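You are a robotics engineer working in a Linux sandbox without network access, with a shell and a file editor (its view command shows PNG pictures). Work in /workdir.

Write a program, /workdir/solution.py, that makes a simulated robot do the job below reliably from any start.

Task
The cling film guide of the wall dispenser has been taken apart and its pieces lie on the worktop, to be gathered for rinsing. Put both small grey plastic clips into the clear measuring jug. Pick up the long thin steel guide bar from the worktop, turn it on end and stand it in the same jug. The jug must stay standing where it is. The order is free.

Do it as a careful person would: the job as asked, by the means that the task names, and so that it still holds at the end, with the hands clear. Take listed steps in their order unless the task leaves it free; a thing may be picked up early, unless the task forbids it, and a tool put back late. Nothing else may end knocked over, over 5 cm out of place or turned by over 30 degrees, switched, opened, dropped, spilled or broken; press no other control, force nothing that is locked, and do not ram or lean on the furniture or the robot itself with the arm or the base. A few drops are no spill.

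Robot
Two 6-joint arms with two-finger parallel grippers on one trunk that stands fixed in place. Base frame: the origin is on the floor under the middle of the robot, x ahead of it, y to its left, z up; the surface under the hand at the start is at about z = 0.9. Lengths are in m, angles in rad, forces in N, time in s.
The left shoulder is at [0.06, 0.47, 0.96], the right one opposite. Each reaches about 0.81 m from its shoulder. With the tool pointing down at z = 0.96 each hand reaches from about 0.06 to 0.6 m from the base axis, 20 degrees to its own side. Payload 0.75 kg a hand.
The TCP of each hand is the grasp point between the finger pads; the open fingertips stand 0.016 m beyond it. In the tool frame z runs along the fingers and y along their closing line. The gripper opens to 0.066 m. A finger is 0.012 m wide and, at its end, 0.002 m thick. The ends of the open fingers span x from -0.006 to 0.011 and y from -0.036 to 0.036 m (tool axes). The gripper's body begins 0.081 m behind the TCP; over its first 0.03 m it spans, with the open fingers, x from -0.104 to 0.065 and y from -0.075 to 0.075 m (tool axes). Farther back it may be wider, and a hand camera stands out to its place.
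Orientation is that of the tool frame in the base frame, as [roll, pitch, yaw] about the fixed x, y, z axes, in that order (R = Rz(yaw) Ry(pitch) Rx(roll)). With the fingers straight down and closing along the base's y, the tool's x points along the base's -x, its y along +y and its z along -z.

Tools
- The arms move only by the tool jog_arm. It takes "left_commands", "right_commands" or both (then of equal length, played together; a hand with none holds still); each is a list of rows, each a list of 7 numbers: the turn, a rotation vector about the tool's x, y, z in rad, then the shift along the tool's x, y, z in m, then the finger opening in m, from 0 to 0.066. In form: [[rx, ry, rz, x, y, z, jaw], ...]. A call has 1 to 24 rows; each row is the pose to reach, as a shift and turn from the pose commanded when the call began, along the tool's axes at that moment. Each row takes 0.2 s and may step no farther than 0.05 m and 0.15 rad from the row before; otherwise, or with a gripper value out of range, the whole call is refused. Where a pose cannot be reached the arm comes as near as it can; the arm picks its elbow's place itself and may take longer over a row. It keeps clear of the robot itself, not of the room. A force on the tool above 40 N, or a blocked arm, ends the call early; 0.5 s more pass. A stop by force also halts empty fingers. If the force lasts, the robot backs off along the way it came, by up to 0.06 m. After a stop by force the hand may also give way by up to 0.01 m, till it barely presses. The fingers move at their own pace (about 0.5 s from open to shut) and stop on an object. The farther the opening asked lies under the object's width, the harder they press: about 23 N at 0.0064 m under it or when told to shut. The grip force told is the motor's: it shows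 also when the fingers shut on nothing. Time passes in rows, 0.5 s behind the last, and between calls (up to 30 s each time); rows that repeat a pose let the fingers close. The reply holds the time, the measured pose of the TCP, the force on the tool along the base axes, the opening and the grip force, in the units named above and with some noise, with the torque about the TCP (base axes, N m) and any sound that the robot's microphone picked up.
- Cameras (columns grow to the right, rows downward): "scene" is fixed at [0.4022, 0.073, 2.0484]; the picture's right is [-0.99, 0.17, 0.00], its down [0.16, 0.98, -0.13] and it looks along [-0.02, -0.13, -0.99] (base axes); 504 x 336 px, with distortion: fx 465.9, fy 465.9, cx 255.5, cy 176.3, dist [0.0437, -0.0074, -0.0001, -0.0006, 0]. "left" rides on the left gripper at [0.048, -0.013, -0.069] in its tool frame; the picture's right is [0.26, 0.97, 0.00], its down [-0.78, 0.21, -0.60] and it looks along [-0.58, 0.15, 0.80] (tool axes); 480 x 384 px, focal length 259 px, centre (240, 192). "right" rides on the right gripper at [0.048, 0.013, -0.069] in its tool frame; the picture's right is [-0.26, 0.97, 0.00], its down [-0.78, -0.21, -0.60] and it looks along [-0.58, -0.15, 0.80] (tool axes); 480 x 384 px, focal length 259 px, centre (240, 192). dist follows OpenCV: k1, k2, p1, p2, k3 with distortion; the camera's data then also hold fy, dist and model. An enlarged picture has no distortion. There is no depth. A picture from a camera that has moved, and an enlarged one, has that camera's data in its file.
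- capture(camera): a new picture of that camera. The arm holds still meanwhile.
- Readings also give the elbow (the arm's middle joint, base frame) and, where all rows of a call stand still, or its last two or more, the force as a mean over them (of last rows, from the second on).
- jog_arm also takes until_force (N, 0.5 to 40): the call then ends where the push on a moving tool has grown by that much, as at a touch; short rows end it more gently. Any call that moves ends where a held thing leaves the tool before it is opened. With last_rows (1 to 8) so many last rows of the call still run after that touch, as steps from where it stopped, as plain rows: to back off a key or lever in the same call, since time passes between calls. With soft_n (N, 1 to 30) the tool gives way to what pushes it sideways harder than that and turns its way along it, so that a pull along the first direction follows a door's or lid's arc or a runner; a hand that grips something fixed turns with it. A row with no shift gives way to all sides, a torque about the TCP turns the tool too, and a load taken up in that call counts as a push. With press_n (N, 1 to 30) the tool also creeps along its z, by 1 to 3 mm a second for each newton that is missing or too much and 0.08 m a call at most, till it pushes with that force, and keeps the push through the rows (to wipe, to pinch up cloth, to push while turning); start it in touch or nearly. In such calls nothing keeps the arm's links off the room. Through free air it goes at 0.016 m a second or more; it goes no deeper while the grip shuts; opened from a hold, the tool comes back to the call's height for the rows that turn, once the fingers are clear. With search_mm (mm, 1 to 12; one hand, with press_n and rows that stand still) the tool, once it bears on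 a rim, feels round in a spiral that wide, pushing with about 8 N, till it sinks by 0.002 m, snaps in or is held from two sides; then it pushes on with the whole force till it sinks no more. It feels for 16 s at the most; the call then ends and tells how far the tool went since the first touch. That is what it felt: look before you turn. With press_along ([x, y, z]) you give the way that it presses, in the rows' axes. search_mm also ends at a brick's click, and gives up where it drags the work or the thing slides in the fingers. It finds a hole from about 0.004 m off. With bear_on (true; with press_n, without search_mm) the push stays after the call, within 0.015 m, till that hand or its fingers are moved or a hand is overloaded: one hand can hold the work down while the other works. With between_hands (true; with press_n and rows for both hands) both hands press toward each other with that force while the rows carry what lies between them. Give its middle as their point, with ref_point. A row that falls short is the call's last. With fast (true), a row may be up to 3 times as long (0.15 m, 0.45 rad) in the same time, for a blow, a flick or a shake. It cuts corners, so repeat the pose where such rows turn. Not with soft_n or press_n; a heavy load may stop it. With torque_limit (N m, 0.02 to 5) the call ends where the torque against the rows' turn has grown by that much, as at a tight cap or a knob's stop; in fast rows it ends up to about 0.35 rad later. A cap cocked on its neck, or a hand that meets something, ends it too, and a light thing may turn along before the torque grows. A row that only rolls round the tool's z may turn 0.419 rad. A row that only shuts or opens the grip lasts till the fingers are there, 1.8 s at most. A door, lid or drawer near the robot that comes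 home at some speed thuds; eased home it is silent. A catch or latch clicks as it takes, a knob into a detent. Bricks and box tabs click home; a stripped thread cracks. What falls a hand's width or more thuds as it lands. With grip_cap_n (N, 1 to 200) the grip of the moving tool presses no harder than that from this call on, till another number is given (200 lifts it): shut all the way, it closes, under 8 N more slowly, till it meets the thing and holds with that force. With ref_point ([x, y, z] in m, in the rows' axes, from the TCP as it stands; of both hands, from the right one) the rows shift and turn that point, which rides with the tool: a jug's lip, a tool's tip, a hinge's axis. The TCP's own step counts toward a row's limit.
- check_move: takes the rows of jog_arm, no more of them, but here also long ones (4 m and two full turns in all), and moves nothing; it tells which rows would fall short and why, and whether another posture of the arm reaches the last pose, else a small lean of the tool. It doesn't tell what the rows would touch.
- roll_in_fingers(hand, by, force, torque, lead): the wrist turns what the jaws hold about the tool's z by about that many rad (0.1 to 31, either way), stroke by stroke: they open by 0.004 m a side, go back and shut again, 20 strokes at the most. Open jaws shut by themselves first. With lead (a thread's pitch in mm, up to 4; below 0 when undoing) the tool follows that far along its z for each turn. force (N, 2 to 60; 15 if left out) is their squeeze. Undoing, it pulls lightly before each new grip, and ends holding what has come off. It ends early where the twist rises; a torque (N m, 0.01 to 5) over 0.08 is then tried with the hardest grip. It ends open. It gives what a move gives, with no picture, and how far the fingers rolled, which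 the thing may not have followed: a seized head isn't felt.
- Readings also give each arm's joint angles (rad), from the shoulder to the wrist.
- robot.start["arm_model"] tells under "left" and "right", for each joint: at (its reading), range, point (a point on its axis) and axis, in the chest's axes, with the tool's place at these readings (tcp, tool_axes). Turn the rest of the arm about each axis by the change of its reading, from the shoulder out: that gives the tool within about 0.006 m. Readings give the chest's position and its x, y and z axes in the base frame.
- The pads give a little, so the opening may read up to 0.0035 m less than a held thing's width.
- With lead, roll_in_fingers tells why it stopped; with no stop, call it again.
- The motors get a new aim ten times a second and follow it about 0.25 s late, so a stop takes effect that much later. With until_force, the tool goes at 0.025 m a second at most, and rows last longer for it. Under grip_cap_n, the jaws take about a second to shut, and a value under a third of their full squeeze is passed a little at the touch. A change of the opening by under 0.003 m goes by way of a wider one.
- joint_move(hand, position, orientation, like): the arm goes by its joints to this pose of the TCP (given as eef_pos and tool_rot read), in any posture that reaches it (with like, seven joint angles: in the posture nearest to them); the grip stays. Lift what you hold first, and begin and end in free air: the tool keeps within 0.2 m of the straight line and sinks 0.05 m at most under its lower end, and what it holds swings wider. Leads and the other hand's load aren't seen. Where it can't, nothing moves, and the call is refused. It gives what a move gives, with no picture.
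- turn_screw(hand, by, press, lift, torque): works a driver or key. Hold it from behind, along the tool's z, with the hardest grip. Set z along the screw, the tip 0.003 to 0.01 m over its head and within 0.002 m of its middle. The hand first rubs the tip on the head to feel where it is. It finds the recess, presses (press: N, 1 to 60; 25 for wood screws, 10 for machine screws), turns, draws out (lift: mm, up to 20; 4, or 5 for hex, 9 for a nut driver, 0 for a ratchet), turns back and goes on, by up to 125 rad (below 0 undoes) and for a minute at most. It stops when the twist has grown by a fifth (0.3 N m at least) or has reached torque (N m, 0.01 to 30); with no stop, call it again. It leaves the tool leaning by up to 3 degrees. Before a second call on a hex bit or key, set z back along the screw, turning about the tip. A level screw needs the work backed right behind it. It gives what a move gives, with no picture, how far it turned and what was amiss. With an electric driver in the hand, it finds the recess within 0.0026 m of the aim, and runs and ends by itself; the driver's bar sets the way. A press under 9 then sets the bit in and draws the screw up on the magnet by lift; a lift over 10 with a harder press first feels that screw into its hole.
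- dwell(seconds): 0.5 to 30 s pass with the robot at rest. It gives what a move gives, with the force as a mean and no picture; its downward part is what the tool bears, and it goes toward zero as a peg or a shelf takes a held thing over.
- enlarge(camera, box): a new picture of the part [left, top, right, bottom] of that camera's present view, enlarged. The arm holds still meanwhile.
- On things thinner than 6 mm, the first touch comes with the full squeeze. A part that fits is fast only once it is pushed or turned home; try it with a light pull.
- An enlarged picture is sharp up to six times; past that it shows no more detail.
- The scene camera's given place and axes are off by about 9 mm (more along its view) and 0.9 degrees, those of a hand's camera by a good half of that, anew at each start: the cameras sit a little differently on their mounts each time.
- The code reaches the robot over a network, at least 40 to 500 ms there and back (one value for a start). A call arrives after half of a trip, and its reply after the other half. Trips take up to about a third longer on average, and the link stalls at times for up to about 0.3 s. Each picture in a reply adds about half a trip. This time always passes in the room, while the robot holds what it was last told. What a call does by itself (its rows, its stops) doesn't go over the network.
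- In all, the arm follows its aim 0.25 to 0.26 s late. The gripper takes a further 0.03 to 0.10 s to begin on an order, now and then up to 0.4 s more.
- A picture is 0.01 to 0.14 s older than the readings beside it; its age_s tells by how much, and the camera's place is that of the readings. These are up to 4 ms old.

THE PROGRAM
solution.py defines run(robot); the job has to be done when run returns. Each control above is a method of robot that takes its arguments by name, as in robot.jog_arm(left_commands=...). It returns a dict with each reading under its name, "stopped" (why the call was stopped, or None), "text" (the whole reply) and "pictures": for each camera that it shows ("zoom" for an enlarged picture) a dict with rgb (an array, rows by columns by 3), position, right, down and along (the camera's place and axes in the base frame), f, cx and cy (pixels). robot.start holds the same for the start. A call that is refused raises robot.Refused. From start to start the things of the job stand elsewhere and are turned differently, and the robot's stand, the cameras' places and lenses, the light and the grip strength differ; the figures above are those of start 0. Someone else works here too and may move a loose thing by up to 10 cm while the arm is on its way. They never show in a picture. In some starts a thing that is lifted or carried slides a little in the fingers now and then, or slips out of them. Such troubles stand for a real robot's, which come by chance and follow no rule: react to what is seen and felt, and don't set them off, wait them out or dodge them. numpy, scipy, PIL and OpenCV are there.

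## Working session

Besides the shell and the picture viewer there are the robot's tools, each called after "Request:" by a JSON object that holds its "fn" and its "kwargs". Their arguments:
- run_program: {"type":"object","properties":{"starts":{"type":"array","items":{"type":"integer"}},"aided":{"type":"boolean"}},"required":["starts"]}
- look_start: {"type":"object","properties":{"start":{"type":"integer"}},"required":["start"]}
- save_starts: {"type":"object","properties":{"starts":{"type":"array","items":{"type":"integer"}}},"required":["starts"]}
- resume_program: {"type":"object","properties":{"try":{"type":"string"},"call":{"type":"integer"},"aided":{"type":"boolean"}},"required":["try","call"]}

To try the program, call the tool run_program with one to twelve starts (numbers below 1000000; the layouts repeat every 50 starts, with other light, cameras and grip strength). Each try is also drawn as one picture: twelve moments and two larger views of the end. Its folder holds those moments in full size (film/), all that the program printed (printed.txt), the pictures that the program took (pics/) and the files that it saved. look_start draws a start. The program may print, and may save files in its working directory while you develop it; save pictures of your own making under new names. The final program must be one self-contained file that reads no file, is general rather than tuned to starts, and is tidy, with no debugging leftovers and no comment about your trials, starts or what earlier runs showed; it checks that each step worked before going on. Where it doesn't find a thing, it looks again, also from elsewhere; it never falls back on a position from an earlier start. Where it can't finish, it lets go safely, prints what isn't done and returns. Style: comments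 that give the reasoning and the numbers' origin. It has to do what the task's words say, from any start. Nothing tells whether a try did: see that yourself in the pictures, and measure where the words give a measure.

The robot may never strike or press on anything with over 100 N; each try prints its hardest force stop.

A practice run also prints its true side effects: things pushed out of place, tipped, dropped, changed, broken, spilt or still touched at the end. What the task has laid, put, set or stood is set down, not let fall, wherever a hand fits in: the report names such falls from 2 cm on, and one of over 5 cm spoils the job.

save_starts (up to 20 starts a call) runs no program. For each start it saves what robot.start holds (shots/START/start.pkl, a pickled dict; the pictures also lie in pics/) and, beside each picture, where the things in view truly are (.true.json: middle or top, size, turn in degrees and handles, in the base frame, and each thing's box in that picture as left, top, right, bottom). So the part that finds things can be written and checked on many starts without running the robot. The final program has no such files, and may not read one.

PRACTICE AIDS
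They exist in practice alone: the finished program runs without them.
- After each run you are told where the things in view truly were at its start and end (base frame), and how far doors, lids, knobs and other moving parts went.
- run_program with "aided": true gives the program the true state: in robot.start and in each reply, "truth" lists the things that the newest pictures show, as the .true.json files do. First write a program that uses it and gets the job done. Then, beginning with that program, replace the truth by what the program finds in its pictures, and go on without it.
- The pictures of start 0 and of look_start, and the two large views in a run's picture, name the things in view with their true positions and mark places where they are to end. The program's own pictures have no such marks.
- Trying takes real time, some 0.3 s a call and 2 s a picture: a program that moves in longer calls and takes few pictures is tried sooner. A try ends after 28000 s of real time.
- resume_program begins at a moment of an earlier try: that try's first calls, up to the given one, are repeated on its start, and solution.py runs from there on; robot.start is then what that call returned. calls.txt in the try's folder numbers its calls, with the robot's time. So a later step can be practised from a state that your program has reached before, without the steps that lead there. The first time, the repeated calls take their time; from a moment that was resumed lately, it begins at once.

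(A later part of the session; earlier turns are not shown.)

```bash
cd /workdir && cat src/40_plan.py
```

```text
# ---------------------------------------------------------------- planning

class Room:
    """What the hands must keep off."""

    def __init__(self):
        self.jug = None
        self.standing = None                # the bar, once it leans in the jug
        self.lying = []                     # clips and bar on the worktop
        self.front = np.inf                 # the least x at which the worktop is known to be
        self.eye = None                     # the scene camera's place
        self.clutter = None                 # distance of points from everything else on it

    def gap(self, points):
        """Least distance of the points from the tall things."""
        gap = 1.0 if self.jug is None else self.jug.gap(points).min()
        if self.standing is not None:       # it may have rolled along the rim
            gap = min(gap, self.standing.gap(points).min() - 0.01)
        if self.clutter is not None:
            gap = min(gap, self.clutter(points).min())
        return gap


def path_gap(arm, stations, room):
    """Least clearance of the hand, the forearm and the load on a joint path."""
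    hand, least = hand_points(max(arm.jaw, 0.02)), 1.0
    for a, b in zip(stations, stations[1:]):
        for q in np.linspace(a, b, 2 + int(np.abs(b - a).max() / 0.06)):
            pose, elbow = arm.forward(q)
            wrist = pose[0] - pose[1][:, 2] * arm.hand
            points = np.vstack([placed(hand, pose), np.linspace(elbow, wrist, 8) - 0.035 * UP])
            if arm.load is not None:
                load = arm.load.carried(pose).points()
                points = np.vstack([points, load])
                # The load stays off the arm's own links, and short of the robot's camera pole.
                least = min(least, off_segment(load, elbow, wrist).min() - 0.05,
                            off_segment(load, arm.shoulder, elbow).min() - 0.06, load[:, 0].min() - 0.1)
            # The dispenser's open lid hangs over the back of the worktop.
            lid = np.maximum(0.70 - points[:, 0], 1.22 - points[:, 2]).min()
            least = min(least, room.gap(points), points[:, 2].min() - CLUTTER + 0.01, lid)
    return least


def route(arm, goal, room):
    """Joint stations to the goal: straight if that is clear, else by way of a raised arm."""
    start = arm.joints
    need = min(0.025, path_gap(arm, [start, start], room) - 0.003, path_gap(arm, [goal, goal], room) - 0.003)
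    options = [[goal]]
    for lift, fold in product((0.15, 0.3, 0.5, 0.8), (0.0, 0.3, -0.25)):
        up = np.array([0, -lift, fold * lift * 2, 0, 0, 0])
        options += [[start + part * (goal - start) + up, goal] for part in (0.5, 0.2, 0.8)]
        options.append([start + up, goal + up, goal])
    best = None
    for stations in options:
        if any(arm.solve(arm.forward(q)[0], 0.008) is None for q in stations[:-1]):
            continue
        gap = path_gap(arm, [start] + stations, room)
        if gap >= need:
            return stations
        if best is None or gap > best[0]:
            best = gap, stations
    if best[0] < min(need, 0.008):
        raise Setback("no clear way for the %s arm" % arm.name)
    return best[1]


class Grasp:
    """A way to take a lying thing from above, given relative to the thing.

    yaw: of the tool's x against the thing's axis; pitch: lean of the tool toward its x;
    roll: lean toward one finger; offset: of the grip from the thing's middle, along its axis.
    """

    def __init__(self, yaw, pitch, roll, offset, jaw):
        self.yaw, self.pitch, self.roll, self.offset, self.jaw = yaw, pitch, roll, offset, jaw
        self.cost = 0.0

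    def pose(self, thing):
        axes = frame(-UP, heading(bearing(thing.axis) + self.yaw)) @ turn(0, self.roll) @ turn(1, -self.pitch)
        return thing.middle + thing.axis * self.offset - axes @ PAD, axes

    def way_in(self, thing):
        """Poses from which the hand looks at the thing, from afar and from close by, and the grip."""
        grip = self.pose(thing)
        return [shifted(grip, -0.08 * grip[1][:, 2] + 0.02 * UP), shifted(grip, 0.03 * UP), grip]


def tight_spots(arm, grasp, thing, room, others):
    """What the tight spots of a grasp cost; infinite if it is out of reach or strikes something."""
    poses = grasp.way_in(thing)
    chain = arm.solve_all(poses)
    if chain is None:
        return np.inf
    hand = hand_points(grasp.jaw)
    gap = min(room.gap(placed(hand, pose)) for pose in poses)
    body = placed(hand[hand[:, 2] < -0.03], poses[-1])
    if gap < 0.004 or body[:, 2].min() < TOP + 0.016:
        return np.inf
    fingers = placed(hand[hand[:, 2] > -0.03], poses[-1])
    beside = min([other.gap(fingers).min() for other in others], default=1.0)
    return 150 * max(0, 0.03 - gap) + 400 * max(0, 0.007 - beside) + 0.1 * abs(chain[0][5])


def ranked(arm, grasps, thing, room):
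    """Those of the grasps that the arm can make, the best first."""
    others = [other for other in room.lying if other is not thing]
    for grasp in grasps:
        grasp.cost += tight_spots(arm, grasp, thing, room, others)
    return sorted((grasp for grasp in grasps if grasp.cost < np.inf), key=lambda grasp: grasp.cost)


def clip_grasps(arm, clip, room):
    """The grasps of a clip that this arm can make, the best first.

    Best is across the tube with the tool upright.  Leaning along the tube does little harm; a
    lean toward one finger lifts the other off the tube, and an askew grip must turn the clip.
    """
    found = []
    for quarter, skew, pitch, roll, play in product(range(4), (0, -18, 18), (0, 12, 24, 33, -12, -22),
                                                    (0, -10, 10), (0.022, 0.013)):
        endwise = quarter % 2
        grasp = Grasp((90 * quarter + skew) * DEG, pitch * DEG, roll * DEG, 0.0,
                      play + (CLIP_LENGTH if endwise else 2 * CLIP_RADIUS))
        grasp.cost = 2.5 * endwise + abs(skew) / 15 + (pitch / 24) ** 2 + abs(roll) / 10 + 0.02 / play - 0.9
        found.append(grasp)
    return ranked(arm, found, clip, room)


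def clip_release(arm, room):
    """The cost and the poses over and in the jug's mouth for letting a clip go, or None.

    The hand is wider than the jug, so only the fingers fit in: as deep as leaves 0.017 m all
    round, which covers the errors of the jug's place and of the hand's.  The farther the jug,
    the more the tool must lean, and the less deep it gets.
    """
    jug, hand, best = room.jug, hand_points(0.03), None
    outward = bearing(jug.foot - arm.shoulder)
    for side, lean, spin, past in product((0, -20, 20), range(10, 86, 5), (0, 140, -140), (0.01, -0.002, -0.014)):
        way = heading(outward + side * DEG)
        axes = frame(way * np.sin(lean * DEG) - UP * np.cos(lean * DEG), -way) @ turn(2, spin * DEG)
        at_rim = (jug.foot + way * past + UP * JUG_HEIGHT - axes @ PAD, axes)
        for height in np.arange(0.05, -0.07, -0.005):
            pose, over = shifted(at_rim, height * UP), shifted(at_rim, max(height + 0.015, 0.04) * UP)
            if arm.solve_all([over, pose]) is None:
                continue
            if room.gap(placed(hand, pose)) < 0.017:
                break
            cost = 30 * height + 400 * max(0, height - 0.015) + abs(side) / 200 + abs(spin) / 500 + 10 * abs(past)
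            if best is None or cost < best[0]:
                best = cost, over, pose
    return best


def bar_way(jug, held, azimuth, spin, past=0.016):
    """Poses that stand the held bar in the jug: beside it, over it, in it, and on the floor.

    `held` is the bar in the tool frame, its axis from foot to top.  The bar ends leaning toward
    `azimuth`, with the hand turned round it by `spin` from its lower side.  Left alone it comes
    to rest at 32 degrees, its foot at the far wall.  It is brought to 22, with the foot `past`
    the middle, which keeps 0.018 m from the wall and 0.01 m from the rim.
    """
    side = heading(azimuth)
    in_tool = frame(held.axis, np.array([0.0, 0.0, -1.0]))
    poses = []
    for out, height, lean in ((0.075, JUG_HEIGHT + 0.045, 20), (0.0, JUG_HEIGHT + 0.04, 20),
                              (0.0, JUG_HEIGHT - 0.03, 20), (-past, 0.045, 20),
                              (-past, JUG_FLOOR + 0.003, 22)):
        axes = frame(side * np.sin(lean * DEG) + UP * np.cos(lean * DEG), side) @ turn(2, spin) @ in_tool.T
        poses.append((jug.foot + side * out + UP * height - axes @ held.ends()[0], axes))
    return poses


def backed_off(pose):
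    """Where the open fingers are clear of a bar that has sunk 0.03 m in between them."""
    return shifted(pose, -0.085 * pose[1][:, 2] + 0.01 * UP)


def bar_stand(arm, held, room, near):
    """The cost, azimuth and spin of the best way to stand the bar in the jug, or None."""
    hand, best = hand_points(0.045), None
    inward = bearing(arm.shoulder - room.jug.foot)
    for side, spin in product((0, -20, 20, -40, 40, -60, 60), (0, -15, 15, -30, 30)):
        poses = bar_way(room.jug, held, inward + side * DEG, spin * DEG)
        poses.append(backed_off(poses[-1]))
        chain = arm.solve_all(poses)
        if chain is None:
            continue
        points = np.vstack([placed(hand, pose) for pose in poses[3:]])
        gap = min(room.gap(points), points[:, 2].min() - TOP - 0.02)
        # The scene camera is to see the foot over the jug's mouth, clear of the hand.
        foot = held.carried(poses[1]).ends()[0]
        seen = np.linalg.norm(cast(placed(hand, poses[1]), room.eye, foot[2]) - foot, axis=1).min()
        cost = (abs(spin) / 20 + abs(side) / 60 + 150 * max(0, 0.025 - gap) + 40 * max(0, 0.06 - seen)
                + 0.3 * np.abs(chain[0] - near)[3:].sum() + 4 * max(0, 0.55 - min(q[4] for q in chain)))
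        if gap > 0.008 and (best is None or cost < best[0]):
            best = cost, inward + side * DEG, spin * DEG
    return best


def upright(held):
    """The held bar with its axis from foot to top; the top is on the hand camera's side."""
    return Rod(held.middle, held.axis * np.sign(held.axis[0]), held.length, held.radius)


def bar_grasps(arm, bar, room):
    """The grasps of the bar that this arm can make, the best first.

    The tool leans toward the bar's future top: the bar's lean in the jug then leaves the hand
    about level, clear of jug and worktop.  The grip is a little above the middle, so that the
    bar hangs foot down and the fingers stay well over the rim.
    """
    found = []
    for end, pitch, roll, offset in product((1, -1), (25, 32, 15), (0, -8, 8, -15, 15), (0.03, 0.05, 0.075)):
        grasp = Grasp(0.0 if end > 0 else np.pi, pitch * DEG, roll * DEG, end * offset, 0.038)
        grasp.cost = abs(pitch - 25) / 15 + (roll / 10) ** 2 + (offset - 0.03) * 50
        found.append(grasp)
    return ranked(arm, found, bar, room)



def resting_place(arm, grasp, thing, room, takers=()):
    """Where this grasp can lay a thing down on free worktop, as a Rod; None if nowhere.

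    Places in reach of both arms come first; each of `takers` must have a good grasp there.
    """
    others = [other for other in room.lying if other is not thing]
    places = sorted(product(np.arange(0.3, 0.6, 0.03), np.arange(-0.3, 0.31, 0.03)),
                    key=lambda place: place[0] + 1.5 * abs(place[1]))
    for place, yaw in product(places, np.arange(0, 360, 22.5) * DEG):
        laid = Rod([*place, LYING], heading(yaw), thing.length, thing.radius)
        points = laid.points()
        # Its own width from the edge, and room for the fingers of the next grasp.
        if (points[:, 0].min() < room.front + 0.05 or room.gap(points) < 0.05
                or any(other.gap(points).min() < 0.04 for other in others)):
            continue
        if tight_spots(arm, grasp, laid, room, others) < 1 and all(
                any(g.cost < 2.5 for g in clip_grasps(taker, laid, room)) for taker in takers):
            return laid
    return None
```

```bash
cd /workdir && cat src/50_job.py
```

```text
# ---------------------------------------------------------------- the job

class Job:
    """Looks, picks the next step, does it, and looks again."""

    ROUNDS = 16                             # three steps are needed; the rest is for setbacks
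    TRIES = 4                               # for a thing at one place

    def __init__(self, robot):
        self.robot, self.overhead, self.room = robot, Overhead(robot), Room()
        self.arms = [Arm(robot, "left"), Arm(robot, "right")]
        self.clips, self.bar = [], None     # what lies on the worktop
        self.in_jug = 0                     # clips seen in the jug
        self.dropped_in = 0                 # clips let go there
        self.before_bar = None              # the last chart in which the bar still lay
        self.tried = []                     # (place, arm, grasp) of every try so far
        self.searches = 0

    def work(self):
        for _ in range(self.ROUNDS):
            try:
                self.survey()
                if not self.step():
                    return
            except (Setback, self.robot.Refused) as trouble:
                print("setback:", trouble)
                self.recover()
        self.survey()

    def undone(self):
        """What is left of the job, by the newest survey."""
        left = [] if self.room.jug else ["the jug was not found"]
        if self.in_jug < 2:
            left.append("%d of the 2 clips seen in the jug" % self.in_jug)
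        return left + ([] if self.room.standing else ["the bar is not seen standing in the jug"])

    # ---- looking

    def survey(self):
        """Find everything anew, with both arms out of the way."""
        room, chart = self.room, self.overhead.chart()
        room.eye, room.clutter, room.jug = chart.eye, chart.clutter(), chart.jug()
        self.clips, self.bar, room.standing = chart.clips(), chart.bar(), None
        if room.jug is None:
            self.search(lambda: room.jug is not None)
        if room.jug is not None:
            if self.before_bar is not None:
                room.standing = chart.leaning_bar(room.jug, self.before_bar)
            if room.standing is None:
                self.before_bar, self.in_jug = chart, chart.clips_in(room.jug)
            else:                           # it may hide a clip, and is not to be taken for a lying bar
                self.bar, self.in_jug = None, max(self.in_jug, chart.clips_in(room.jug))
        self.take_stock()

    def take_stock(self):
        room = self.room
        if room.jug is not None:
            self.clips = [clip for clip in self.clips
                          if np.linalg.norm(level(clip.middle - room.jug.foot)) > JUG_FOOT]
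        room.lying = self.clips + ([self.bar] if self.bar else [])
        room.front = min([room.front] + [thing.middle[0] for thing in room.lying])

    def search(self, found):
        """Look over the worktop with the hands' cameras, until `found` says that it is enough."""
        self.searches += 1
        for arm in self.arms:
            for ahead, lean in ((0.2, 0), (0.36, 10), (0.46, 28)):
                if found():
                    break
                place = np.array([ahead, 0.45 * arm.shoulder[1], RIM + 0.11])
                goal = arm.solve((place, frame(turn(1, -lean * DEG) @ -UP, -heading(0))))
                if goal is None:
                    continue
                arm.swing(route(arm, goal, self.room))
                chart = arm.chart(*AREA)
                self.room.jug = self.room.jug or chart.jug()
                self.bar = self.bar or (None if self.room.standing else chart.bar())
                # From this far off, the hand's camera errs by up to 0.04 m.
                self.clips += [clip for clip in chart.clips() if all(
                    np.linalg.norm(clip.middle - known.middle) > 0.04 for known in self.clips)]
                self.take_stock()
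            self.go_home(arm)

    def sight(self, arm, thing, within):
        """The thing as the hand's camera now sees it; it must be about where it was."""
        near = thing.middle + thing.axis * arm.grasp.offset
        chart = arm.chart(near - 0.14, near + 0.14)
        if thing.length == BAR_LENGTH:
            seen = chart.bar_near(thing, near)
        else:
            seen = min(chart.clips(), key=lambda clip: np.linalg.norm(clip.middle - near), default=None)
        if seen is None or np.linalg.norm(seen.middle + thing.axis * arm.grasp.offset - near) > within:
            raise Setback("the %s hand does not find the thing where it lay" % arm.name)
        if max(seen.axis[2], thing.axis[2]) > 0.5:          # on end, it has no direction
            return Rod(seen.middle, thing.axis, seen.length, seen.radius)
        if abs(seen.axis @ thing.axis) < np.cos(30 * DEG):
            raise Setback("the thing under the %s hand has been turned" % arm.name)
        return Rod(seen.middle, seen.axis * np.sign(seen.axis @ thing.axis), seen.length, seen.radius)

    def jug_moved(self, also=()):
        """Look at the jug again, and note its new place if it has one.  Also returns the chart."""
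        jug = self.room.jug
        ring = jug.foot + circle(JUG_RING, 0.0)
        chart = self.overhead.chart(np.vstack([ring, *also]))
        seen = chart.jug()
        if seen is None:
            if chart.read(chart.open, ring).mean() > 0.6:   # else the hand hides it
                raise Setback("the jug is no longer where it stood")
            return False, chart
        if np.linalg.norm(seen.foot - jug.foot) < 0.006:
            return False, chart
        self.room.jug = seen
        return True, chart

    # ---- choosing

    def step(self):
        """Do the next thing; False if there is nothing more that can be done."""
        if self.room.jug is None:
            return False
        if min(self.in_jug, self.dropped_in) < 2:
            if self.in_jug < 2 and not self.clips and self.searches < 2:
                self.search(lambda: bool(self.clips))
            if self.fetch_clip():
                return True
        if self.room.standing is None:
            if self.bar is None:
                self.search(lambda: self.bar is not None)
            return self.bar is not None and self.fetch_bar()
        return False

    def reluctance(self, thing, arm, grasp):
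        """Extra cost for what has been tried on a thing at this place before: try another way."""
        tries = [(a, g) for place, a, g in self.tried if np.linalg.norm(place - thing.middle) < 0.015]
        if len(tries) >= self.TRIES:
            return np.inf
        return sum(2 + 2 * (a is arm and abs(np.sin(g.yaw - grasp.yaw)) < 0.5) for a, g in tries)

    def fetch_clip(self):
        """Bring a clip to the jug, or to the other arm if that gets much lower into the jug."""
        releases = {arm: clip_release(arm, self.room) for arm in self.arms}
        able = sorted((arm for arm in self.arms if releases[arm]), key=lambda arm: releases[arm][0])
        options = []
        for clip, arm in product(self.clips, self.arms):
            for grasp in clip_grasps(arm, clip, self.room):
                cost = grasp.cost + self.reluctance(clip, arm, grasp)
                if arm in able:
                    options.append((cost + releases[arm][0], clip, arm, grasp, False))
                if able and arm is not able[0]:
                    options.append((cost + releases[able[0]][0] + 7, clip, arm, grasp, True))
        options = sorted((option for option in options if option[0] < np.inf), key=lambda option: option[0])
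        for _, clip, arm, grasp, relay in options[:20]:
            place = resting_place(arm, grasp, clip, self.room, able[:1]) if relay else None
            if relay and place is None:
                continue
            self.take(arm, grasp, clip)
            self.lay_down(arm, place) if relay else self.put_in_jug(arm)
            self.go_home(arm)
            return True
        return False

    def fetch_bar(self):
        """Stand the bar in the jug; if no grasp allows that, lay it where both arms reach it."""
        bar, room, options = self.bar, self.room, []
        grasps = [(arm, grasp) for arm in self.arms for grasp in bar_grasps(arm, bar, room)[:12]
                  if self.reluctance(bar, arm, grasp) < np.inf]
        for arm, grasp in grasps:
            pose = grasp.pose(bar)
            plan = bar_stand(arm, upright(bar.in_tool(pose)), room, arm.solve(pose))
            if plan:
                options.append((grasp.cost + plan[0] + self.reluctance(bar, arm, grasp), arm, grasp))
        if options:
            _, arm, grasp = min(options, key=lambda option: option[0])
            self.take(arm, grasp, bar)
            self.stand_in_jug(arm)
            self.go_home(arm)
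            return True
        for arm, grasp in grasps:
            place = resting_place(arm, grasp, bar, room)
            if place is not None:
                self.take(arm, grasp, bar)
                self.lay_down(arm, place)
                self.go_home(arm)
                return True
        return False

    # ---- handling

    def take(self, arm, grasp, thing):
        """Pick a thing up.  It is looked at from afar, from close by and with the fingers down,
        since it may be moved at any time, and the arm's own errors change on the way."""
        self.tried.append((thing.middle, arm, grasp))
        arm.grasp, arm.jaw, known = grasp, grasp.jaw, thing
        arm.swing(route(arm, arm.solve(grasp.way_in(thing)[0]), self.room))
        thing = self.sight(arm, thing, 0.05)
        room_to_spare = (grasp.jaw - 2 * thing.radius) / 2 if abs(np.sin(grasp.yaw)) < 0.5 else 0.006
        for _ in range(4):
            way = grasp.way_in(thing)
            if arm.solve_all(way, 0.004) is None:
                raise Setback("the thing lies just out of the %s arm's reach" % arm.name)
            arm.settle(way[1])
            thing = self.sight(arm, thing, 0.03)
            if not self.lined_up(arm, thing, 0.5 * room_to_spare):
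                continue
            arm.touch_down(grasp.pose(thing)[0][2] - 0.015)
            thing = self.sight(arm, thing, 0.03)
            if self.lined_up(arm, thing, 0.7 * room_to_spare):
                break
            arm.line(shifted(arm.pose, 0.02 * UP))
        else:
            raise Setback("the %s hand could not line up with the thing" % arm.name)
        if thing.length == BAR_LENGTH:
            self.check_bar_ends(known)
        arm.line(shifted(arm.pose, 0.0015 * UP))            # the tips are not to scrape
        arm.grip(0.0)
        if arm.width < 0.005:
            raise Setback("the %s hand closed on nothing" % arm.name)
        arm.load = thing.in_tool(grasp.pose(thing))
        self.room.lying.remove(known)
        arm.line(grasp.way_in(thing)[0], 0.5)

    @staticmethod
    def lined_up(arm, thing, across):
        """Whether the thing is between the fingers, and along the pads to half their width."""
        goal, (place, axes) = arm.grasp.pose(thing), arm.pose
        off = level(goal[0] - place) @ axes
        along = 0.02 if thing.length == BAR_LENGTH else 0.006
        return (abs(off[1]) < across and np.hypot(off[0], off[2]) < along
                and np.linalg.norm(turn_between(axes, goal[1])) < (4 if along > 0.01 else 12) * DEG)

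    def check_bar_ends(self, bar):
        """The hand's camera can't tell if the bar was pushed along its own line; the scene camera can."""
        chart = self.overhead.chart(np.array(bar.ends()))
        score, middle, _ = chart.band(bearing(bar.axis) + np.array([-1.5, 0, 1.5]) * DEG, BAR_LENGTH, 2.0, 2)
        if score > 0.2 and abs((middle - bar.middle) @ bar.axis) > 0.02:
            raise Setback("the bar has been moved")

    def lay_down(self, arm, place):
        way = arm.grasp.way_in(place)
        arm.swing(route(arm, arm.solve(way[0]), self.room), 0.8)
        arm.settle(shifted(way[2], 0.018 * UP), 0.004, 0.6)
        if not arm.touch_down(way[2][0][2] - 0.02):
            raise Setback("the %s hand did not feel the worktop" % arm.name)
        arm.load = None
        arm.grip(arm.grasp.jaw)
        arm.line(way[0], 0.6)

    def put_in_jug(self, arm):
        """Let the clip go in the jug's mouth, as low as the fingers get."""
        self.jug_moved()
        for _ in range(3):
            plan = clip_release(arm, self.room)
            if plan is None:
                break
            _, over, release = plan
            arm.swing(route(arm, arm.solve(over), self.room))
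            arm.settle(over, 0.004)
            if self.jug_moved()[0]:
                continue
            arm.settle(release, 0.003, 0.4)
            if self.jug_moved()[0]:
                arm.line(over, 0.6)
                continue
            arm.load = None
            arm.grip(arm.width + 0.012)
            self.dropped_in += 1
            arm.line(over, 0.6)
            return
        raise Setback("the %s hand can't bring the clip to the jug" % arm.name)

    def stand_in_jug(self, arm):
        """Turn the bar on end over the jug, lower it until it bears on the floor, and let go."""
        room, arm.load = self.room, upright(arm.load)
        self.jug_moved()
        for _ in range(3):
            plan = bar_stand(arm, arm.load, room, arm.joints)
            if plan is None:
                break
            way = bar_way(room.jug, arm.load, *plan[1:])
            arm.swing(route(arm, arm.solve(way[0]), room), 0.8)
            way = self.aim_bar(arm, *plan[1:])
            if way is None:
                continue
            arm.line(way[2], 0.6)
            arm.settle(way[3], 0.004, 0.5)
            arm.settle(shifted(way[4], 0.025 * UP), 0.004, 0.4)
            # The bar's foot may be some 0.02 m higher than reckoned, or come to rest on a clip.
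            if not arm.touch_down(way[4][0][2] - 0.035):
                raise Setback("the bar did not meet the jug's floor")
            room.standing, arm.load = arm.load.carried(arm.pose), None
            arm.grip(0.018)                 # it first slides to its rest between the fingers
            arm.grip(0.045)
            arm.line(backed_off(arm.pose), 0.3)
            return
        raise Setback("the %s hand can't bring the bar to the jug" % arm.name)

    def aim_bar(self, arm, azimuth, spin):
        """Bring the bar's foot over the jug's middle; returns the way down, or None if the jug moved.

        A few degrees of error in the wrist, or a slip in the fingers, put the foot centimetres
        off.  So it is looked at, with the same camera that saw the jug, and the bar in the hand is
        from then on reckoned as it was seen.  Unseen, the foot is kept nearer the jug's middle.
        """
        mouth = self.room.jug.foot + circle(0.05, JUG_HEIGHT + 0.04)
        moved, aside = self.jug_moved([mouth])
        past = 0.004
        for _ in range(3):
            way = bar_way(self.room.jug, arm.load, azimuth, spin)
            if moved or arm.solve_all(way, 0.004) is None:
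                return None
            arm.settle(way[1], 0.004, 0.6)
            moved, chart = self.jug_moved([mouth])
            bar = arm.load.carried(arm.pose)
            foot = None if moved else chart.held_foot(bar, self.before_bar, aside)
            if foot is None:
                break
            # Two thirds of the error are put down to a turn about the grip, one to a shift.
            off, past = foot - bar.ends()[0], 0.016
            axis = unit(placed(PAD, arm.pose) + off / 3 - foot)
            arm.load = Rod(foot + axis * BAR_LENGTH / 2, axis, BAR_LENGTH, BAR_RADIUS).in_tool(arm.pose)
            if np.linalg.norm(off) < 0.012:
                break
        way = bar_way(self.room.jug, arm.load, azimuth, spin, past)
        return None if moved or arm.solve_all(way, 0.004) is None else way

    def go_home(self, arm):
        if np.abs(arm.joints - arm.home).max() > 0.1:
            arm.swing(route(arm, arm.home, self.room))
        if arm.jaw != JAW_OPEN:
            arm.grip(JAW_OPEN)

    def recover(self):
        """After a setback: lay down what a hand holds, back out and take the arms out of the way."""
        for arm in self.arms:
            for move in (self.back_out, self.unload, self.go_home):
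                try:
                    move(arm)
                except (Setback, self.robot.Refused) as trouble:
                    print("setback:", trouble)

    def back_out(self, arm):
        if np.abs(arm.joints - arm.home).max() < 0.1:
            return
        if arm.load is None:
            if arm.jaw < 0.025:
                arm.grip(0.03)
            if arm.pose[0][2] < CLUTTER or self.room.gap(placed(hand_points(arm.jaw), arm.pose)) < 0.03 \
                    or arm.grasp and arm.grasp.offset:
                arm.line(backed_off(arm.pose), 0.4)
            return
        points = arm.load.carried(arm.pose).points()
        over_jug = np.linalg.norm((points - self.room.jug.foot)[:, :2], axis=1).min() < JUG_RIM
        rise = (RIM + 0.04 if over_jug else CLUTTER + 0.02) - points[:, 2].min()
        if rise > 0:
            arm.line(shifted(arm.pose, rise * UP), 0.5)

    def unload(self, arm):
        if arm.load is not None:
            place = resting_place(arm, arm.grasp, arm.load, self.room)
            if place is None:
                raise Setback("no free place for what the %s hand holds" % arm.name)
            self.lay_down(arm, place)


def run(robot):
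    job = Job(robot)
    try:
        job.work()
    except (Setback, robot.Refused) as trouble:
        print("setback:", trouble)
        job.recover()
    left = job.undone()
    print("not done: " + "; ".join(left) if left else "done: both clips and the bar are in the jug")
```

```bash
cd /workdir && cat dev/harness.py dev/lib.py dev/util.py dev/build.sh dev/calls.py dev/mont.py dev/p2.py dev/v5.py; ls runs; ls runs/011*
```

```text
# ================= development harness =================
import pickle, traceback, time as _time
class Log:
    def __init__(s,robot):
        s.r=robot; s.start=robot.start; s.Refused=robot.Refused; s.log=[('start',{},s.strip(robot.start),'')]; s.tag=''; s.truth=list(robot.start.get('truth') or [])
    def strip(s,r):
        d=dict(r); d['pictures']={c:{k:v for k,v in p.items() if k!='rgb'} for c,p in r.get('pictures',{}).items()}; return d
    def __getattr__(s,n):
        f=getattr(s.r,n)
        def g(**k):
            r=f(**k); s.log.append((n,k,s.strip(r),s.tag))
            if r.get('pictures') and (n=='capture' or k['box'][:2]==[0,0] and k['box'][2]>400): s.truth=r.get('truth') or []
            if r['stopped']: note('  STOP',r['stopped'])
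            for l in r['text'].split('\n'):
                if 'heard' in l or 'out of reach' in l: note('  !',l[:100])
            return r
        return g
NOTES=[]; STATE=[]; LOG=None
def note(*a): NOTES.append('%3d '%len(LOG.log)+' '.join(str(x) for x in a))
def _mm(v): return np.round(1000*np.array(v)).astype(int).tolist()
def _parse(T):
    jug=bar=None; clips=[]
    for o in T:
        y=np.radians(o.get('yaw',0)); c=np.array(o['centre']); t=np.radians(o.get('tilt') or 0)
        if o['name']=='measuring jug': jug=Jug(c-0.0137*heading(y),[y])
        if o['name']=='guide bar': bar=Rod(c,heading(y)*abs(np.cos(t))+UP*abs(np.sin(t)),BAR_LENGTH,BAR_RADIUS)
        if o['name']=='film clip': clips.append(clip_at(c+0.0038*heading(y-np.pi/2),y))
    return jug,bar,clips
def _wrap(cls,name,after=None,tag=True,before=None):
    f=getattr(cls,name)
    def g(self,*a,**k):
        old=LOG.tag; n0=len(LOG.log)
        if tag: LOG.tag=name
        if before: before(self,*a)
        try: r=f(self,*a,**k)
        except Setback as e:
            if tag: note(name,'SETBACK',e)
            if name=='sight': STATE.append(('sight',n0,len(LOG.log),dict(thing=vars(a[1]),offset=a[0].grasp.offset,mounts=list(a[0].mounts),pose=a[0].pose,seen=None)))
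            raise
        finally: LOG.tag=old
        if after: after(self,r,n0,*a)
        return r
    setattr(cls,name,g)
def _survey(j,r,n0):
    tj,tb,tc=_parse(LOG.truth); R=j.room; STATE.append(('survey',n0,len(LOG.log),{}))
    note('SURVEY jug',R.jug and _mm(R.jug.foot)[:2],R.jug and tj and _mm(R.jug.foot-tj.foot)[:2],'bar',j.bar and _mm(j.bar.middle)[:2],j.bar and tb and _mm(j.bar.middle-tb.middle)[:2],'clips',[_mm(c.middle)[:2] for c in j.clips],'true',[_mm(c.middle) for c in tc],'in',j.in_jug,'standing',R.standing is not None)
def _sight(j,r,n0,arm,thing,w):
    STATE.append(('sight',n0,len(LOG.log),dict(thing=vars(thing),offset=arm.grasp.offset,mounts=list(arm.mounts),pose=arm.pose,seen=vars(r))))
    g=arm.grasp.pose(r); note('  sight shift',_mm(r.middle-thing.middle)[:2],'off(tool)',_mm(level(g[0]-arm.pose[0])@arm.pose[1])[:2],'h',_mm(arm.pose[0]-g[0])[2],'ang %.0f'%np.degrees(np.linalg.norm(turn_between(arm.pose[1],g[1]))))
def _foot(ch,r,n0,bar,*e):
    STATE.append(('foot',n0,len(LOG.log),dict(bar=vars(bar),foot=r))); tj,tb,_=_parse(LOG.truth); s=''
    if tb and tj:
        u=max((tb.axis,tb.axis*[-1,-1,1]),key=lambda u:u@bar.axis); tf=tb.middle-u*BAR_LENGTH/2; jf=JOB.room.jug.foot
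        s='true off %s'%_mm(tf-tj.foot-(bar.ends()[0]-jf))
    note('  foot seen off',None if r is None else _mm(r-bar.ends()[0])[:2],s)
def _touch(arm,r,n0,lowest):
    note('  touch',r,'over lowest',_mm(arm.pose[0][2]-lowest))
    if arm.load is not None and arm.load.length>0.1 and LOG.start.get('truth'):
        LOG.enlarge(camera='scene',box=[0,0,504,336]); tj,tb,_=_parse(LOG.truth); bar=arm.load.carried(arm.pose)
        if tb and tj:
            u=max((tb.axis,tb.axis*[-1,-1,1]),key=lambda u:u@bar.axis); tf=tb.middle-u*BAR_LENGTH/2-tj.foot; sd=unit(level(u)); rim=tf+u*(0.145-tf[2])/u[2]
            note('  AT FLOOR foot(side,lat,z)',_mm([tf@sd,tf@np.cross(UP,sd),tf[2]]),'rim r',_mm(np.linalg.norm(rim[:2])),'lean %.0f'%np.degrees(np.arccos(u[2])))
def _over(j,r,n0,*a):
    STATE.append(('jug',n0,len(LOG.log),dict(foot=j.room.jug.foot)))
    if r[0]: note('  JUG MOVED',_mm(j.room.jug.foot))
    if EXTRA and not a:
        for arm in j.arms:
            if arm.load is not None and np.linalg.norm(level(arm.pose[0]-j.room.jug.foot))<0.04:
                LOG.tag='handjug'; n0=len(LOG.log); LOG.capture(camera=arm.name); STATE.append(('handjug',n0,n0+1,dict(mounts=list(arm.mounts),pose=arm.pose,foot=j.room.jug.foot)))
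EXTRA=True
_wrap(Job,'survey',_survey); _wrap(Job,'sight',_sight); _wrap(Chart,'held_foot',_foot,False); _wrap(Arm,'touch_down',_touch,False); _wrap(Job,'jug_moved',_over)
_wrap(Job,'take',lambda j,r,n,a,g,t:note('  width',a.width),before=lambda j,a,g,t:note('TAKE','bar' if t.length>0.1 else 'clip',a.name,_mm(t.middle)[:2],np.round(np.degrees([g.yaw,g.pitch,g.roll])),g.offset,round(g.jaw,3),'cost %.1f'%g.cost))
for _n in('lay_down','put_in_jug','stand_in_jug','search','recover'): _wrap(Job,_n,before=lambda j,*a,_n=_n:note(_n.upper()))
_wrap(Job,'check_bar_ends',lambda j,r,n0,b:STATE.append(('ends',n0,len(LOG.log),dict(bar=vars(b)))))
_init=Job.__init__
def _newinit(self,robot):
    global JOB; JOB=self; _init(self,robot)
Job.__init__=_newinit
_run=run
def run(robot):
    global LOG
    LOG=Log(robot); del NOTES[:]; del STATE[:]
    try: _run(LOG)
    except Exception: note(traceback.format_exc()); raise
    finally:
        pickle.dump(LOG.log,open('log.pkl','wb')); pickle.dump(STATE,open('state.pkl','wb')); open('notes.txt','w').write('\n'.join(NOTES)+'\n')
import sys,time; sys.path.insert(0,'/workdir/dev')
from util import *; from mont import montage
for f in sorted(glob.glob('/workdir/src/[0-9]*.py')): exec(compile(open(f).read(),f,'exec'))
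def parse(T):
    jug=bar=None; clips=[]
    for o in T:
        y=np.radians(o.get('yaw',0)); c=np.array(o['centre'])
        if o['name']=='measuring jug': jug=Jug(c-0.0137*heading(y),[y])
        if o['name']=='guide bar': bar=bar_at(c,y)
        if o['name']=='film clip': clips.append(clip_at(c+0.0038*heading(y-np.pi/2),y))
    return jug,bar,clips
def dang(a,b,p=180): return (np.degrees(a-b)+p/2)%p-p/2
def mm(v): return np.round(1000*np.array(v)).astype(int).tolist()
RUNS=['010_start1','010_start2','010_start3','007_start4','010_start6','010_start7','010_start9','007_start10']
def old_chart(run):
    L,P=run_pics(run); V=[View(pickle.load(open('shots/%s/start.pkl'%run.split('start')[1],'rb'))['pictures']['scene'])]; T={}
    for i,t,p,r,l in P:
        if t=='survey':
            V.append(View(p))
            for o in r['truth']: T[o['name'],tuple(o['centre'])]=o
    return Chart(V,(0.14,-0.56),(0.9,0.56)),parse(T.values())
def report(ch,T):
    jug,bar,clips=T; j=ch.jug(); s,m,y=ch.band(np.arange(0,180,1.5)*DEG,BAR_LENGTH,2.0,2); C=ch.clips()
    out='jug '+(str(mm(j.foot-jug.foot)[:2])+' h %s n%d'%(np.round([dang(j.handles,jug.handles[0],360).min(),dang(j.handles,jug.handles[0],360).max()]),len(j.handles)) if j and jug else 'NONE')
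    out+=' bar %.2f %s %.1f'%(s,mm(m-bar.middle)[:2],dang(y,bearing(bar.axis))) if bar else ' nobar %.2f'%s
    for c in C:
        t=min(clips,key=lambda k:np.linalg.norm(k.middle-c.middle)); out+=' clip %s %.0f'%(mm(c.middle-t.middle)[:2],dang(bearing(c.axis),bearing(t.axis)))
    return out+('' if len(C)==len(clips) else '  <<<<< %d of %d'%(len(C),len(clips)))
def states(run):
    L,P=run_pics(run); S=pickle.load(open(f'/workdir/runs/{run}/state.pkl','rb'))
    return [(k,a,b,d,[x for x in P if a<=x[0]<b]) for k,a,b,d in S],L,P
def scene_chart(pics):
    V=[View(p[2]) for p in pics if 'zoom' in p[2]['file']]
    return Chart(V,*AREA)
def featim(ch,b,mask=None):
    im=np.stack([128+ch.blue[b]*700,128+(ch.green[b]*1500 if mask is None else mask[b]*100),200+ch.shade[b]*200],-1).clip(0,255).astype('u1')
    return im[::-1,::-1].copy()
def box(ch,p,r):
    a,b=ch.pixels(p).astype(int); return slice(max(0,a-r),a+r),slice(max(0,b-r),b+r)
import json, cv2, numpy as np, glob, os, pickle
from scipy.spatial.transform import Rotation as Rot
def load(f):
    p={k:(np.array(v) if isinstance(v,list) else v) for k,v in json.load(open(f[:-4]+'.json')).items()}
    p['rgb']=cv2.imread(f)[:,:,::-1].copy(); return p
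def axes(p): return np.column_stack([p['right'],p['down'],p['along']])
def onplane(p,uv,z):
    uv=np.atleast_2d(uv); d=np.column_stack([(uv[:,0]-p['cx'])/p['f'],(uv[:,1]-p['cy'])/p['f'],np.ones(len(uv))])@axes(p).T
    return p['position']+d*((z-p['position'][2])/d[:,2])[:,None]
def ortho(p,x0,x1,y0,y1,res,z=0.9):
    X,Y=np.meshgrid(np.arange(x0,x1,res),np.arange(y0,y1,res),indexing='ij')
    c=(np.stack([X,Y,np.full_like(X,z)],-1)-p['position'])@axes(p)
    u=p['cx']+p['f']*c[...,0]/c[...,2]; v=p['cy']+p['f']*c[...,1]/c[...,2]
    ok=(c[...,2]>0)&(u>0)&(v>0)&(u<p['rgb'].shape[1]-1)&(v<p['rgb'].shape[0]-1)
    return cv2.remap(p['rgb'],u.astype('f4'),v.astype('f4'),cv2.INTER_LINEAR)*ok[...,None].astype('u1'),ok
def run_pics(run):
    """list of (index, tag, picture dict with rgb, reply, last arm reply)"""
    L=pickle.load(open(f'/workdir/runs/{run}/log.pkl','rb'))
    files=sorted(f for f in glob.glob(f'/workdir/runs/{run}/pics/*.png') if not os.path.basename(f).startswith('000'))
    out=[]; k=0; last=L[0][2]
    for i,(n,kw,r,tag) in enumerate(L):
        if 'left_eef_pos' in r: last=r
        if i==0: continue
        for c,p in r.get('pictures',{}).items():
            p=dict(p); p['file']=files[k]; k+=1
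            p['rgb']=cv2.imread(p['file'])[:,:,::-1].copy()
            out.append((i,tag,p,r,last))
    return L,out
#!/bin/bash
cd /workdir; cat src/[0-9]*.py > dev/clean.py
if [ "$1" = final ]; then cp dev/clean.py solution.py; else cat dev/clean.py dev/harness.py > solution.py; fi
python -c "import ast;ast.parse(open('solution.py').read())" && wc -l solution.py
import pickle,sys,numpy as np
L=pickle.load(open(f'runs/{sys.argv[1]}/log.pkl','rb')); a,b=int(sys.argv[2]),int(sys.argv[3])
for i,(n,k,r,tag) in list(enumerate(L))[a:b]:
    if n=='jog_arm':
        h='left' if 'left_commands' in k else 'right'; rows=k[h+'_commands']
        print(i,h[0],len(rows),np.round(np.array(rows[-1][3:])*1000,1).tolist(),r[h+'_eef_pos'],r[h+'_ft_force'],r[h+'_gripper_width'],(r['stopped'] or '')[:110],[l[:90] for l in r['text'].split('\n') if 'heard' in l or 'reach' in l] or '')
    else: print(i,n,tag)
import sys, cv2, numpy as np
def montage(files, cols, out, scale=1.0, labels=None):
    ims=[cv2.imread(f) if isinstance(f,str) else f for f in files]
    h=max(i.shape[0] for i in ims); w=max(i.shape[1] for i in ims)
    rows=(len(ims)+cols-1)//cols
    M=np.zeros((rows*h,cols*w,3),np.uint8)
    for k,i in enumerate(ims):
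        i=i.copy()
        if labels: cv2.putText(i,str(labels[k]),(4,16),0,0.55,(0,0,255),2)
        M[(k//cols)*h:(k//cols)*h+i.shape[0],(k%cols)*w:(k%cols)*w+i.shape[1]]=i
    if scale!=1: M=cv2.resize(M,None,fx=scale,fy=scale,interpolation=cv2.INTER_AREA if scale<1 else cv2.INTER_CUBIC)
    cv2.imwrite(out,M)
if __name__=='__main__':
    import os
    montage(sys.argv[4:],int(sys.argv[2]),sys.argv[1],float(sys.argv[3]),[os.path.basename(f)[:-4] for f in sys.argv[4:]])
exec(open('dev/lib.py').read())
class R: pass
for s in range(40):
    r=R(); r.start=pickle.load(open('shots/%d/start.pkl'%s,'rb')); T=json.load(open(f'shots/{s}/pics/000_scene.true.json')); T=T if isinstance(T,list) else T['things']
    arms=[Arm(r,n) for n in('left','right')]; room=Room(); room.jug,bar,clips=parse(T); room.lying=clips+[bar]; room.eye=r.start['pictures']['scene']['position']
    room.front=min(p[0] for t in room.lying for p in t.points()); t0=time.time()
    rel=[clip_release(a,room) for a in arms]; t1=time.time()
    out='%2d rel %s'%(s,[None if x is None else mm((x[2][0]+x[2][1]@PAD)[2]-RIM) for x in rel])
    for c in clips:
        G=[clip_grasps(a,c,room) for a in arms]; out+=' clip %s'%[round(float(g[0].cost),1) if g else None for g in G]
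    t2=time.time(); o=[]
    for a in arms:
        best=None
        for g in bar_grasps(a,bar,room)[:8]:
            st=bar_stand(a,upright(bar.in_tool(g.pose(bar))),room,a.solve(g.pose(bar)))
            if st and(best is None or g.cost+st[0]<sum(best)): best=round(float(g.cost),1),round(float(st[0]),1)
        o.append(best)
    print(out,'bar',o,'t %.1f %.1f %.1f'%(t1-t0,t2-t1,time.time()-t2) if s<3 else '')
exec(open('dev/lib.py').read())
for run in RUNS:
    t=time.time(); ch,T=old_chart(run); t1=time.time(); print(run,report(ch,T),'%.1f %.1f'%(t1-t,time.time()-t1))
003_start0
004_start0
005_start0
006_start0
007_start1
007_start10
007_start2
007_start3
007_start4
007_start6
007_start7
007_start9
008_start2
009_start2
010_start1
010_start2
010_start3
010_start6
010_start7
010_start9
011_start1
011_start4
runs/011_start1:
calls.txt
film
film.png
log.pkl
notes.txt
pics
printed.txt
solution.py
state.pkl

runs/011_start4:
calls.txt
film
film.png
log.pkl
notes.txt
pics
printed.txt
solution.py
state.pkl
```

View /workdir/start0/pics/000_scene.png

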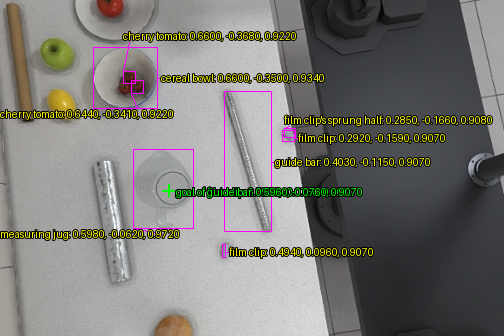

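```bash
cd /workdir && cat runs/011_start1/notes.txt; cat runs/011_start1/printed.txt; echo; cat runs/011_start4/notes.txt; cat runs/011_start4/printed.txt
```

```text
 10 SURVEY jug [496, -157] [8, 10] bar [466, -6] [14, 9] clips [[295, -201], [321, 61]] true [[313, 48, 907], [290, -211, 907]] in 0 standing False
 10 TAKE clip right [295, -201] [0. 0. 0.] 0.0 0.038 cost 0.1
 12   sight shift [7, -8] off(tool) [-7, -6] h 104 ang 1
 14   sight shift [-7, 2] off(tool) [6, 0] h 30 ang 0
 18   touch True over lowest 15
 19   sight shift [-2, 0] off(tool) [8, 1] h 0 ang 3
 23   sight shift [4, 0] off(tool) [-3, 1] h 32 ang 0
 29   touch True over lowest 16
 30   sight shift [-4, 1] off(tool) [2, -3] h 1 ang 2
 33   width 0.0154
 33 PUT_IN_JUG
 51   ! heard: thud
 63 SURVEY jug [496, -157] [8, 10] bar [466, -6] [14, 9] clips [[321, 61]] true [[313, 48, 907], [489, -159, 910]] in 1 standing False
 63 TAKE clip right [321, 61] [180.  24.   0.] 0.0 0.038 cost 1.1
 65   sight shift [3, 4] off(tool) [-36, 5] h 91 ang 3
 68   sight shift [-8, -2] off(tool) [7, 1] h 30 ang 0
 73   sight shift [1, 1] off(tool) [-1, 0] h 30 ang 3
 76   touch True over lowest 24
 77   sight shift [-1, 2] off(tool) [1, 0] h 9 ang 4
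 80   width 0.0153
 80 PUT_IN_JUG
 88   JUG MOVED [503, -170, 900]
101   ! heard: thud
113 SURVEY jug [503, -170] [7, 9] bar None None clips [] true [[510, -198, 912], [496, -170, 910]] in 2 standing True
done: both clips and the bar are in the jug

  8 SURVEY jug [530, 63] [-10, 9] bar [365, -98] [-10, 5] clips [[221, 91], [223, 39]] true [[232, 83, 907], [234, 31, 907]] in 0 standing False
  8 TAKE clip left [223, 39] [0. 0. 0.] 0.0 0.038 cost 0.0
 10   sight shift [11, -9] off(tool) [-16, 5] h 96 ang 7
 15   sight shift [0, -1] off(tool) [-1, -1] h 27 ang 6
 18   touch True over lowest 16
 19   sight shift [0, 0] off(tool) [-1, -2] h 1 ang 0
 22   width 0.0154
 22 PUT_IN_JUG
 37   ! heard: thud
 47 SURVEY jug [530, 62] [-10, 8] bar [365, -98] [-10, 5] clips [[221, 91]] true [[232, 83, 907], [523, 74, 912]] in 1 standing False
 47 TAKE clip left [221, 91] [0. 0. 0.] 0.0 0.038 cost 0.1
 49   sight shift [11, -9] off(tool) [-9, 17] h 100 ang 1
 52   sight shift [0, -1] off(tool) [-1, -1] h 30 ang 0
 56   touch True over lowest 15
 57   sight shift [0, 0] off(tool) [-1, -2] h 0 ang 0
 60   width 0.0153
 60 PUT_IN_JUG
 85 SURVEY jug [530, 63] [-10, 9] bar [365, -98] [-10, 5] clips [] true [[525, 26, 910], [516, 81, 910]] in 1 standing False
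 85 SEARCH
 97 TAKE clip right [612, -408] [-18.  24.   0.] 0.0 0.038 cost 2.3
 99 sight SETBACK the right hand does not find the thing where it lay
 99 take SETBACK the right hand does not find the thing where it lay
 99 RECOVER
108 SURVEY jug [530, 63] [-10, 9] bar [365, -98] [-10, 5] clips [] true [[525, 26, 910], [516, 81, 910]] in 1 standing False
108 SEARCH
122 TAKE bar right [365, -98] [180.  25.   0.] -0.03 0.038 cost 0.1
124   sight shift [12, -5] off(tool) [-34, -12] h 99 ang 5
129   sight shift [-1, 0] off(tool) [-1, 3] h 27 ang 3
133   touch True over lowest 21
134   sight shift [4, -2] off(tool) [3, -1] h 6 ang 1
140   width 0.0124
140 STAND_IN_JUG
149   foot seen off [0, -6] true off [-4, -5, 4]
160   touch True over lowest 28
161   AT FLOOR foot(side,lat,z) [-13, -10, 5] rim r 47 lean 23
174 SURVEY jug [530, 63] [-10, 8] bar None None clips [] true [[525, 26, 910], [516, 81, 910]] in 1 standing True
setback: the right hand does not find the thing where it lay
not done: 1 of the 2 clips seen in the jug
```

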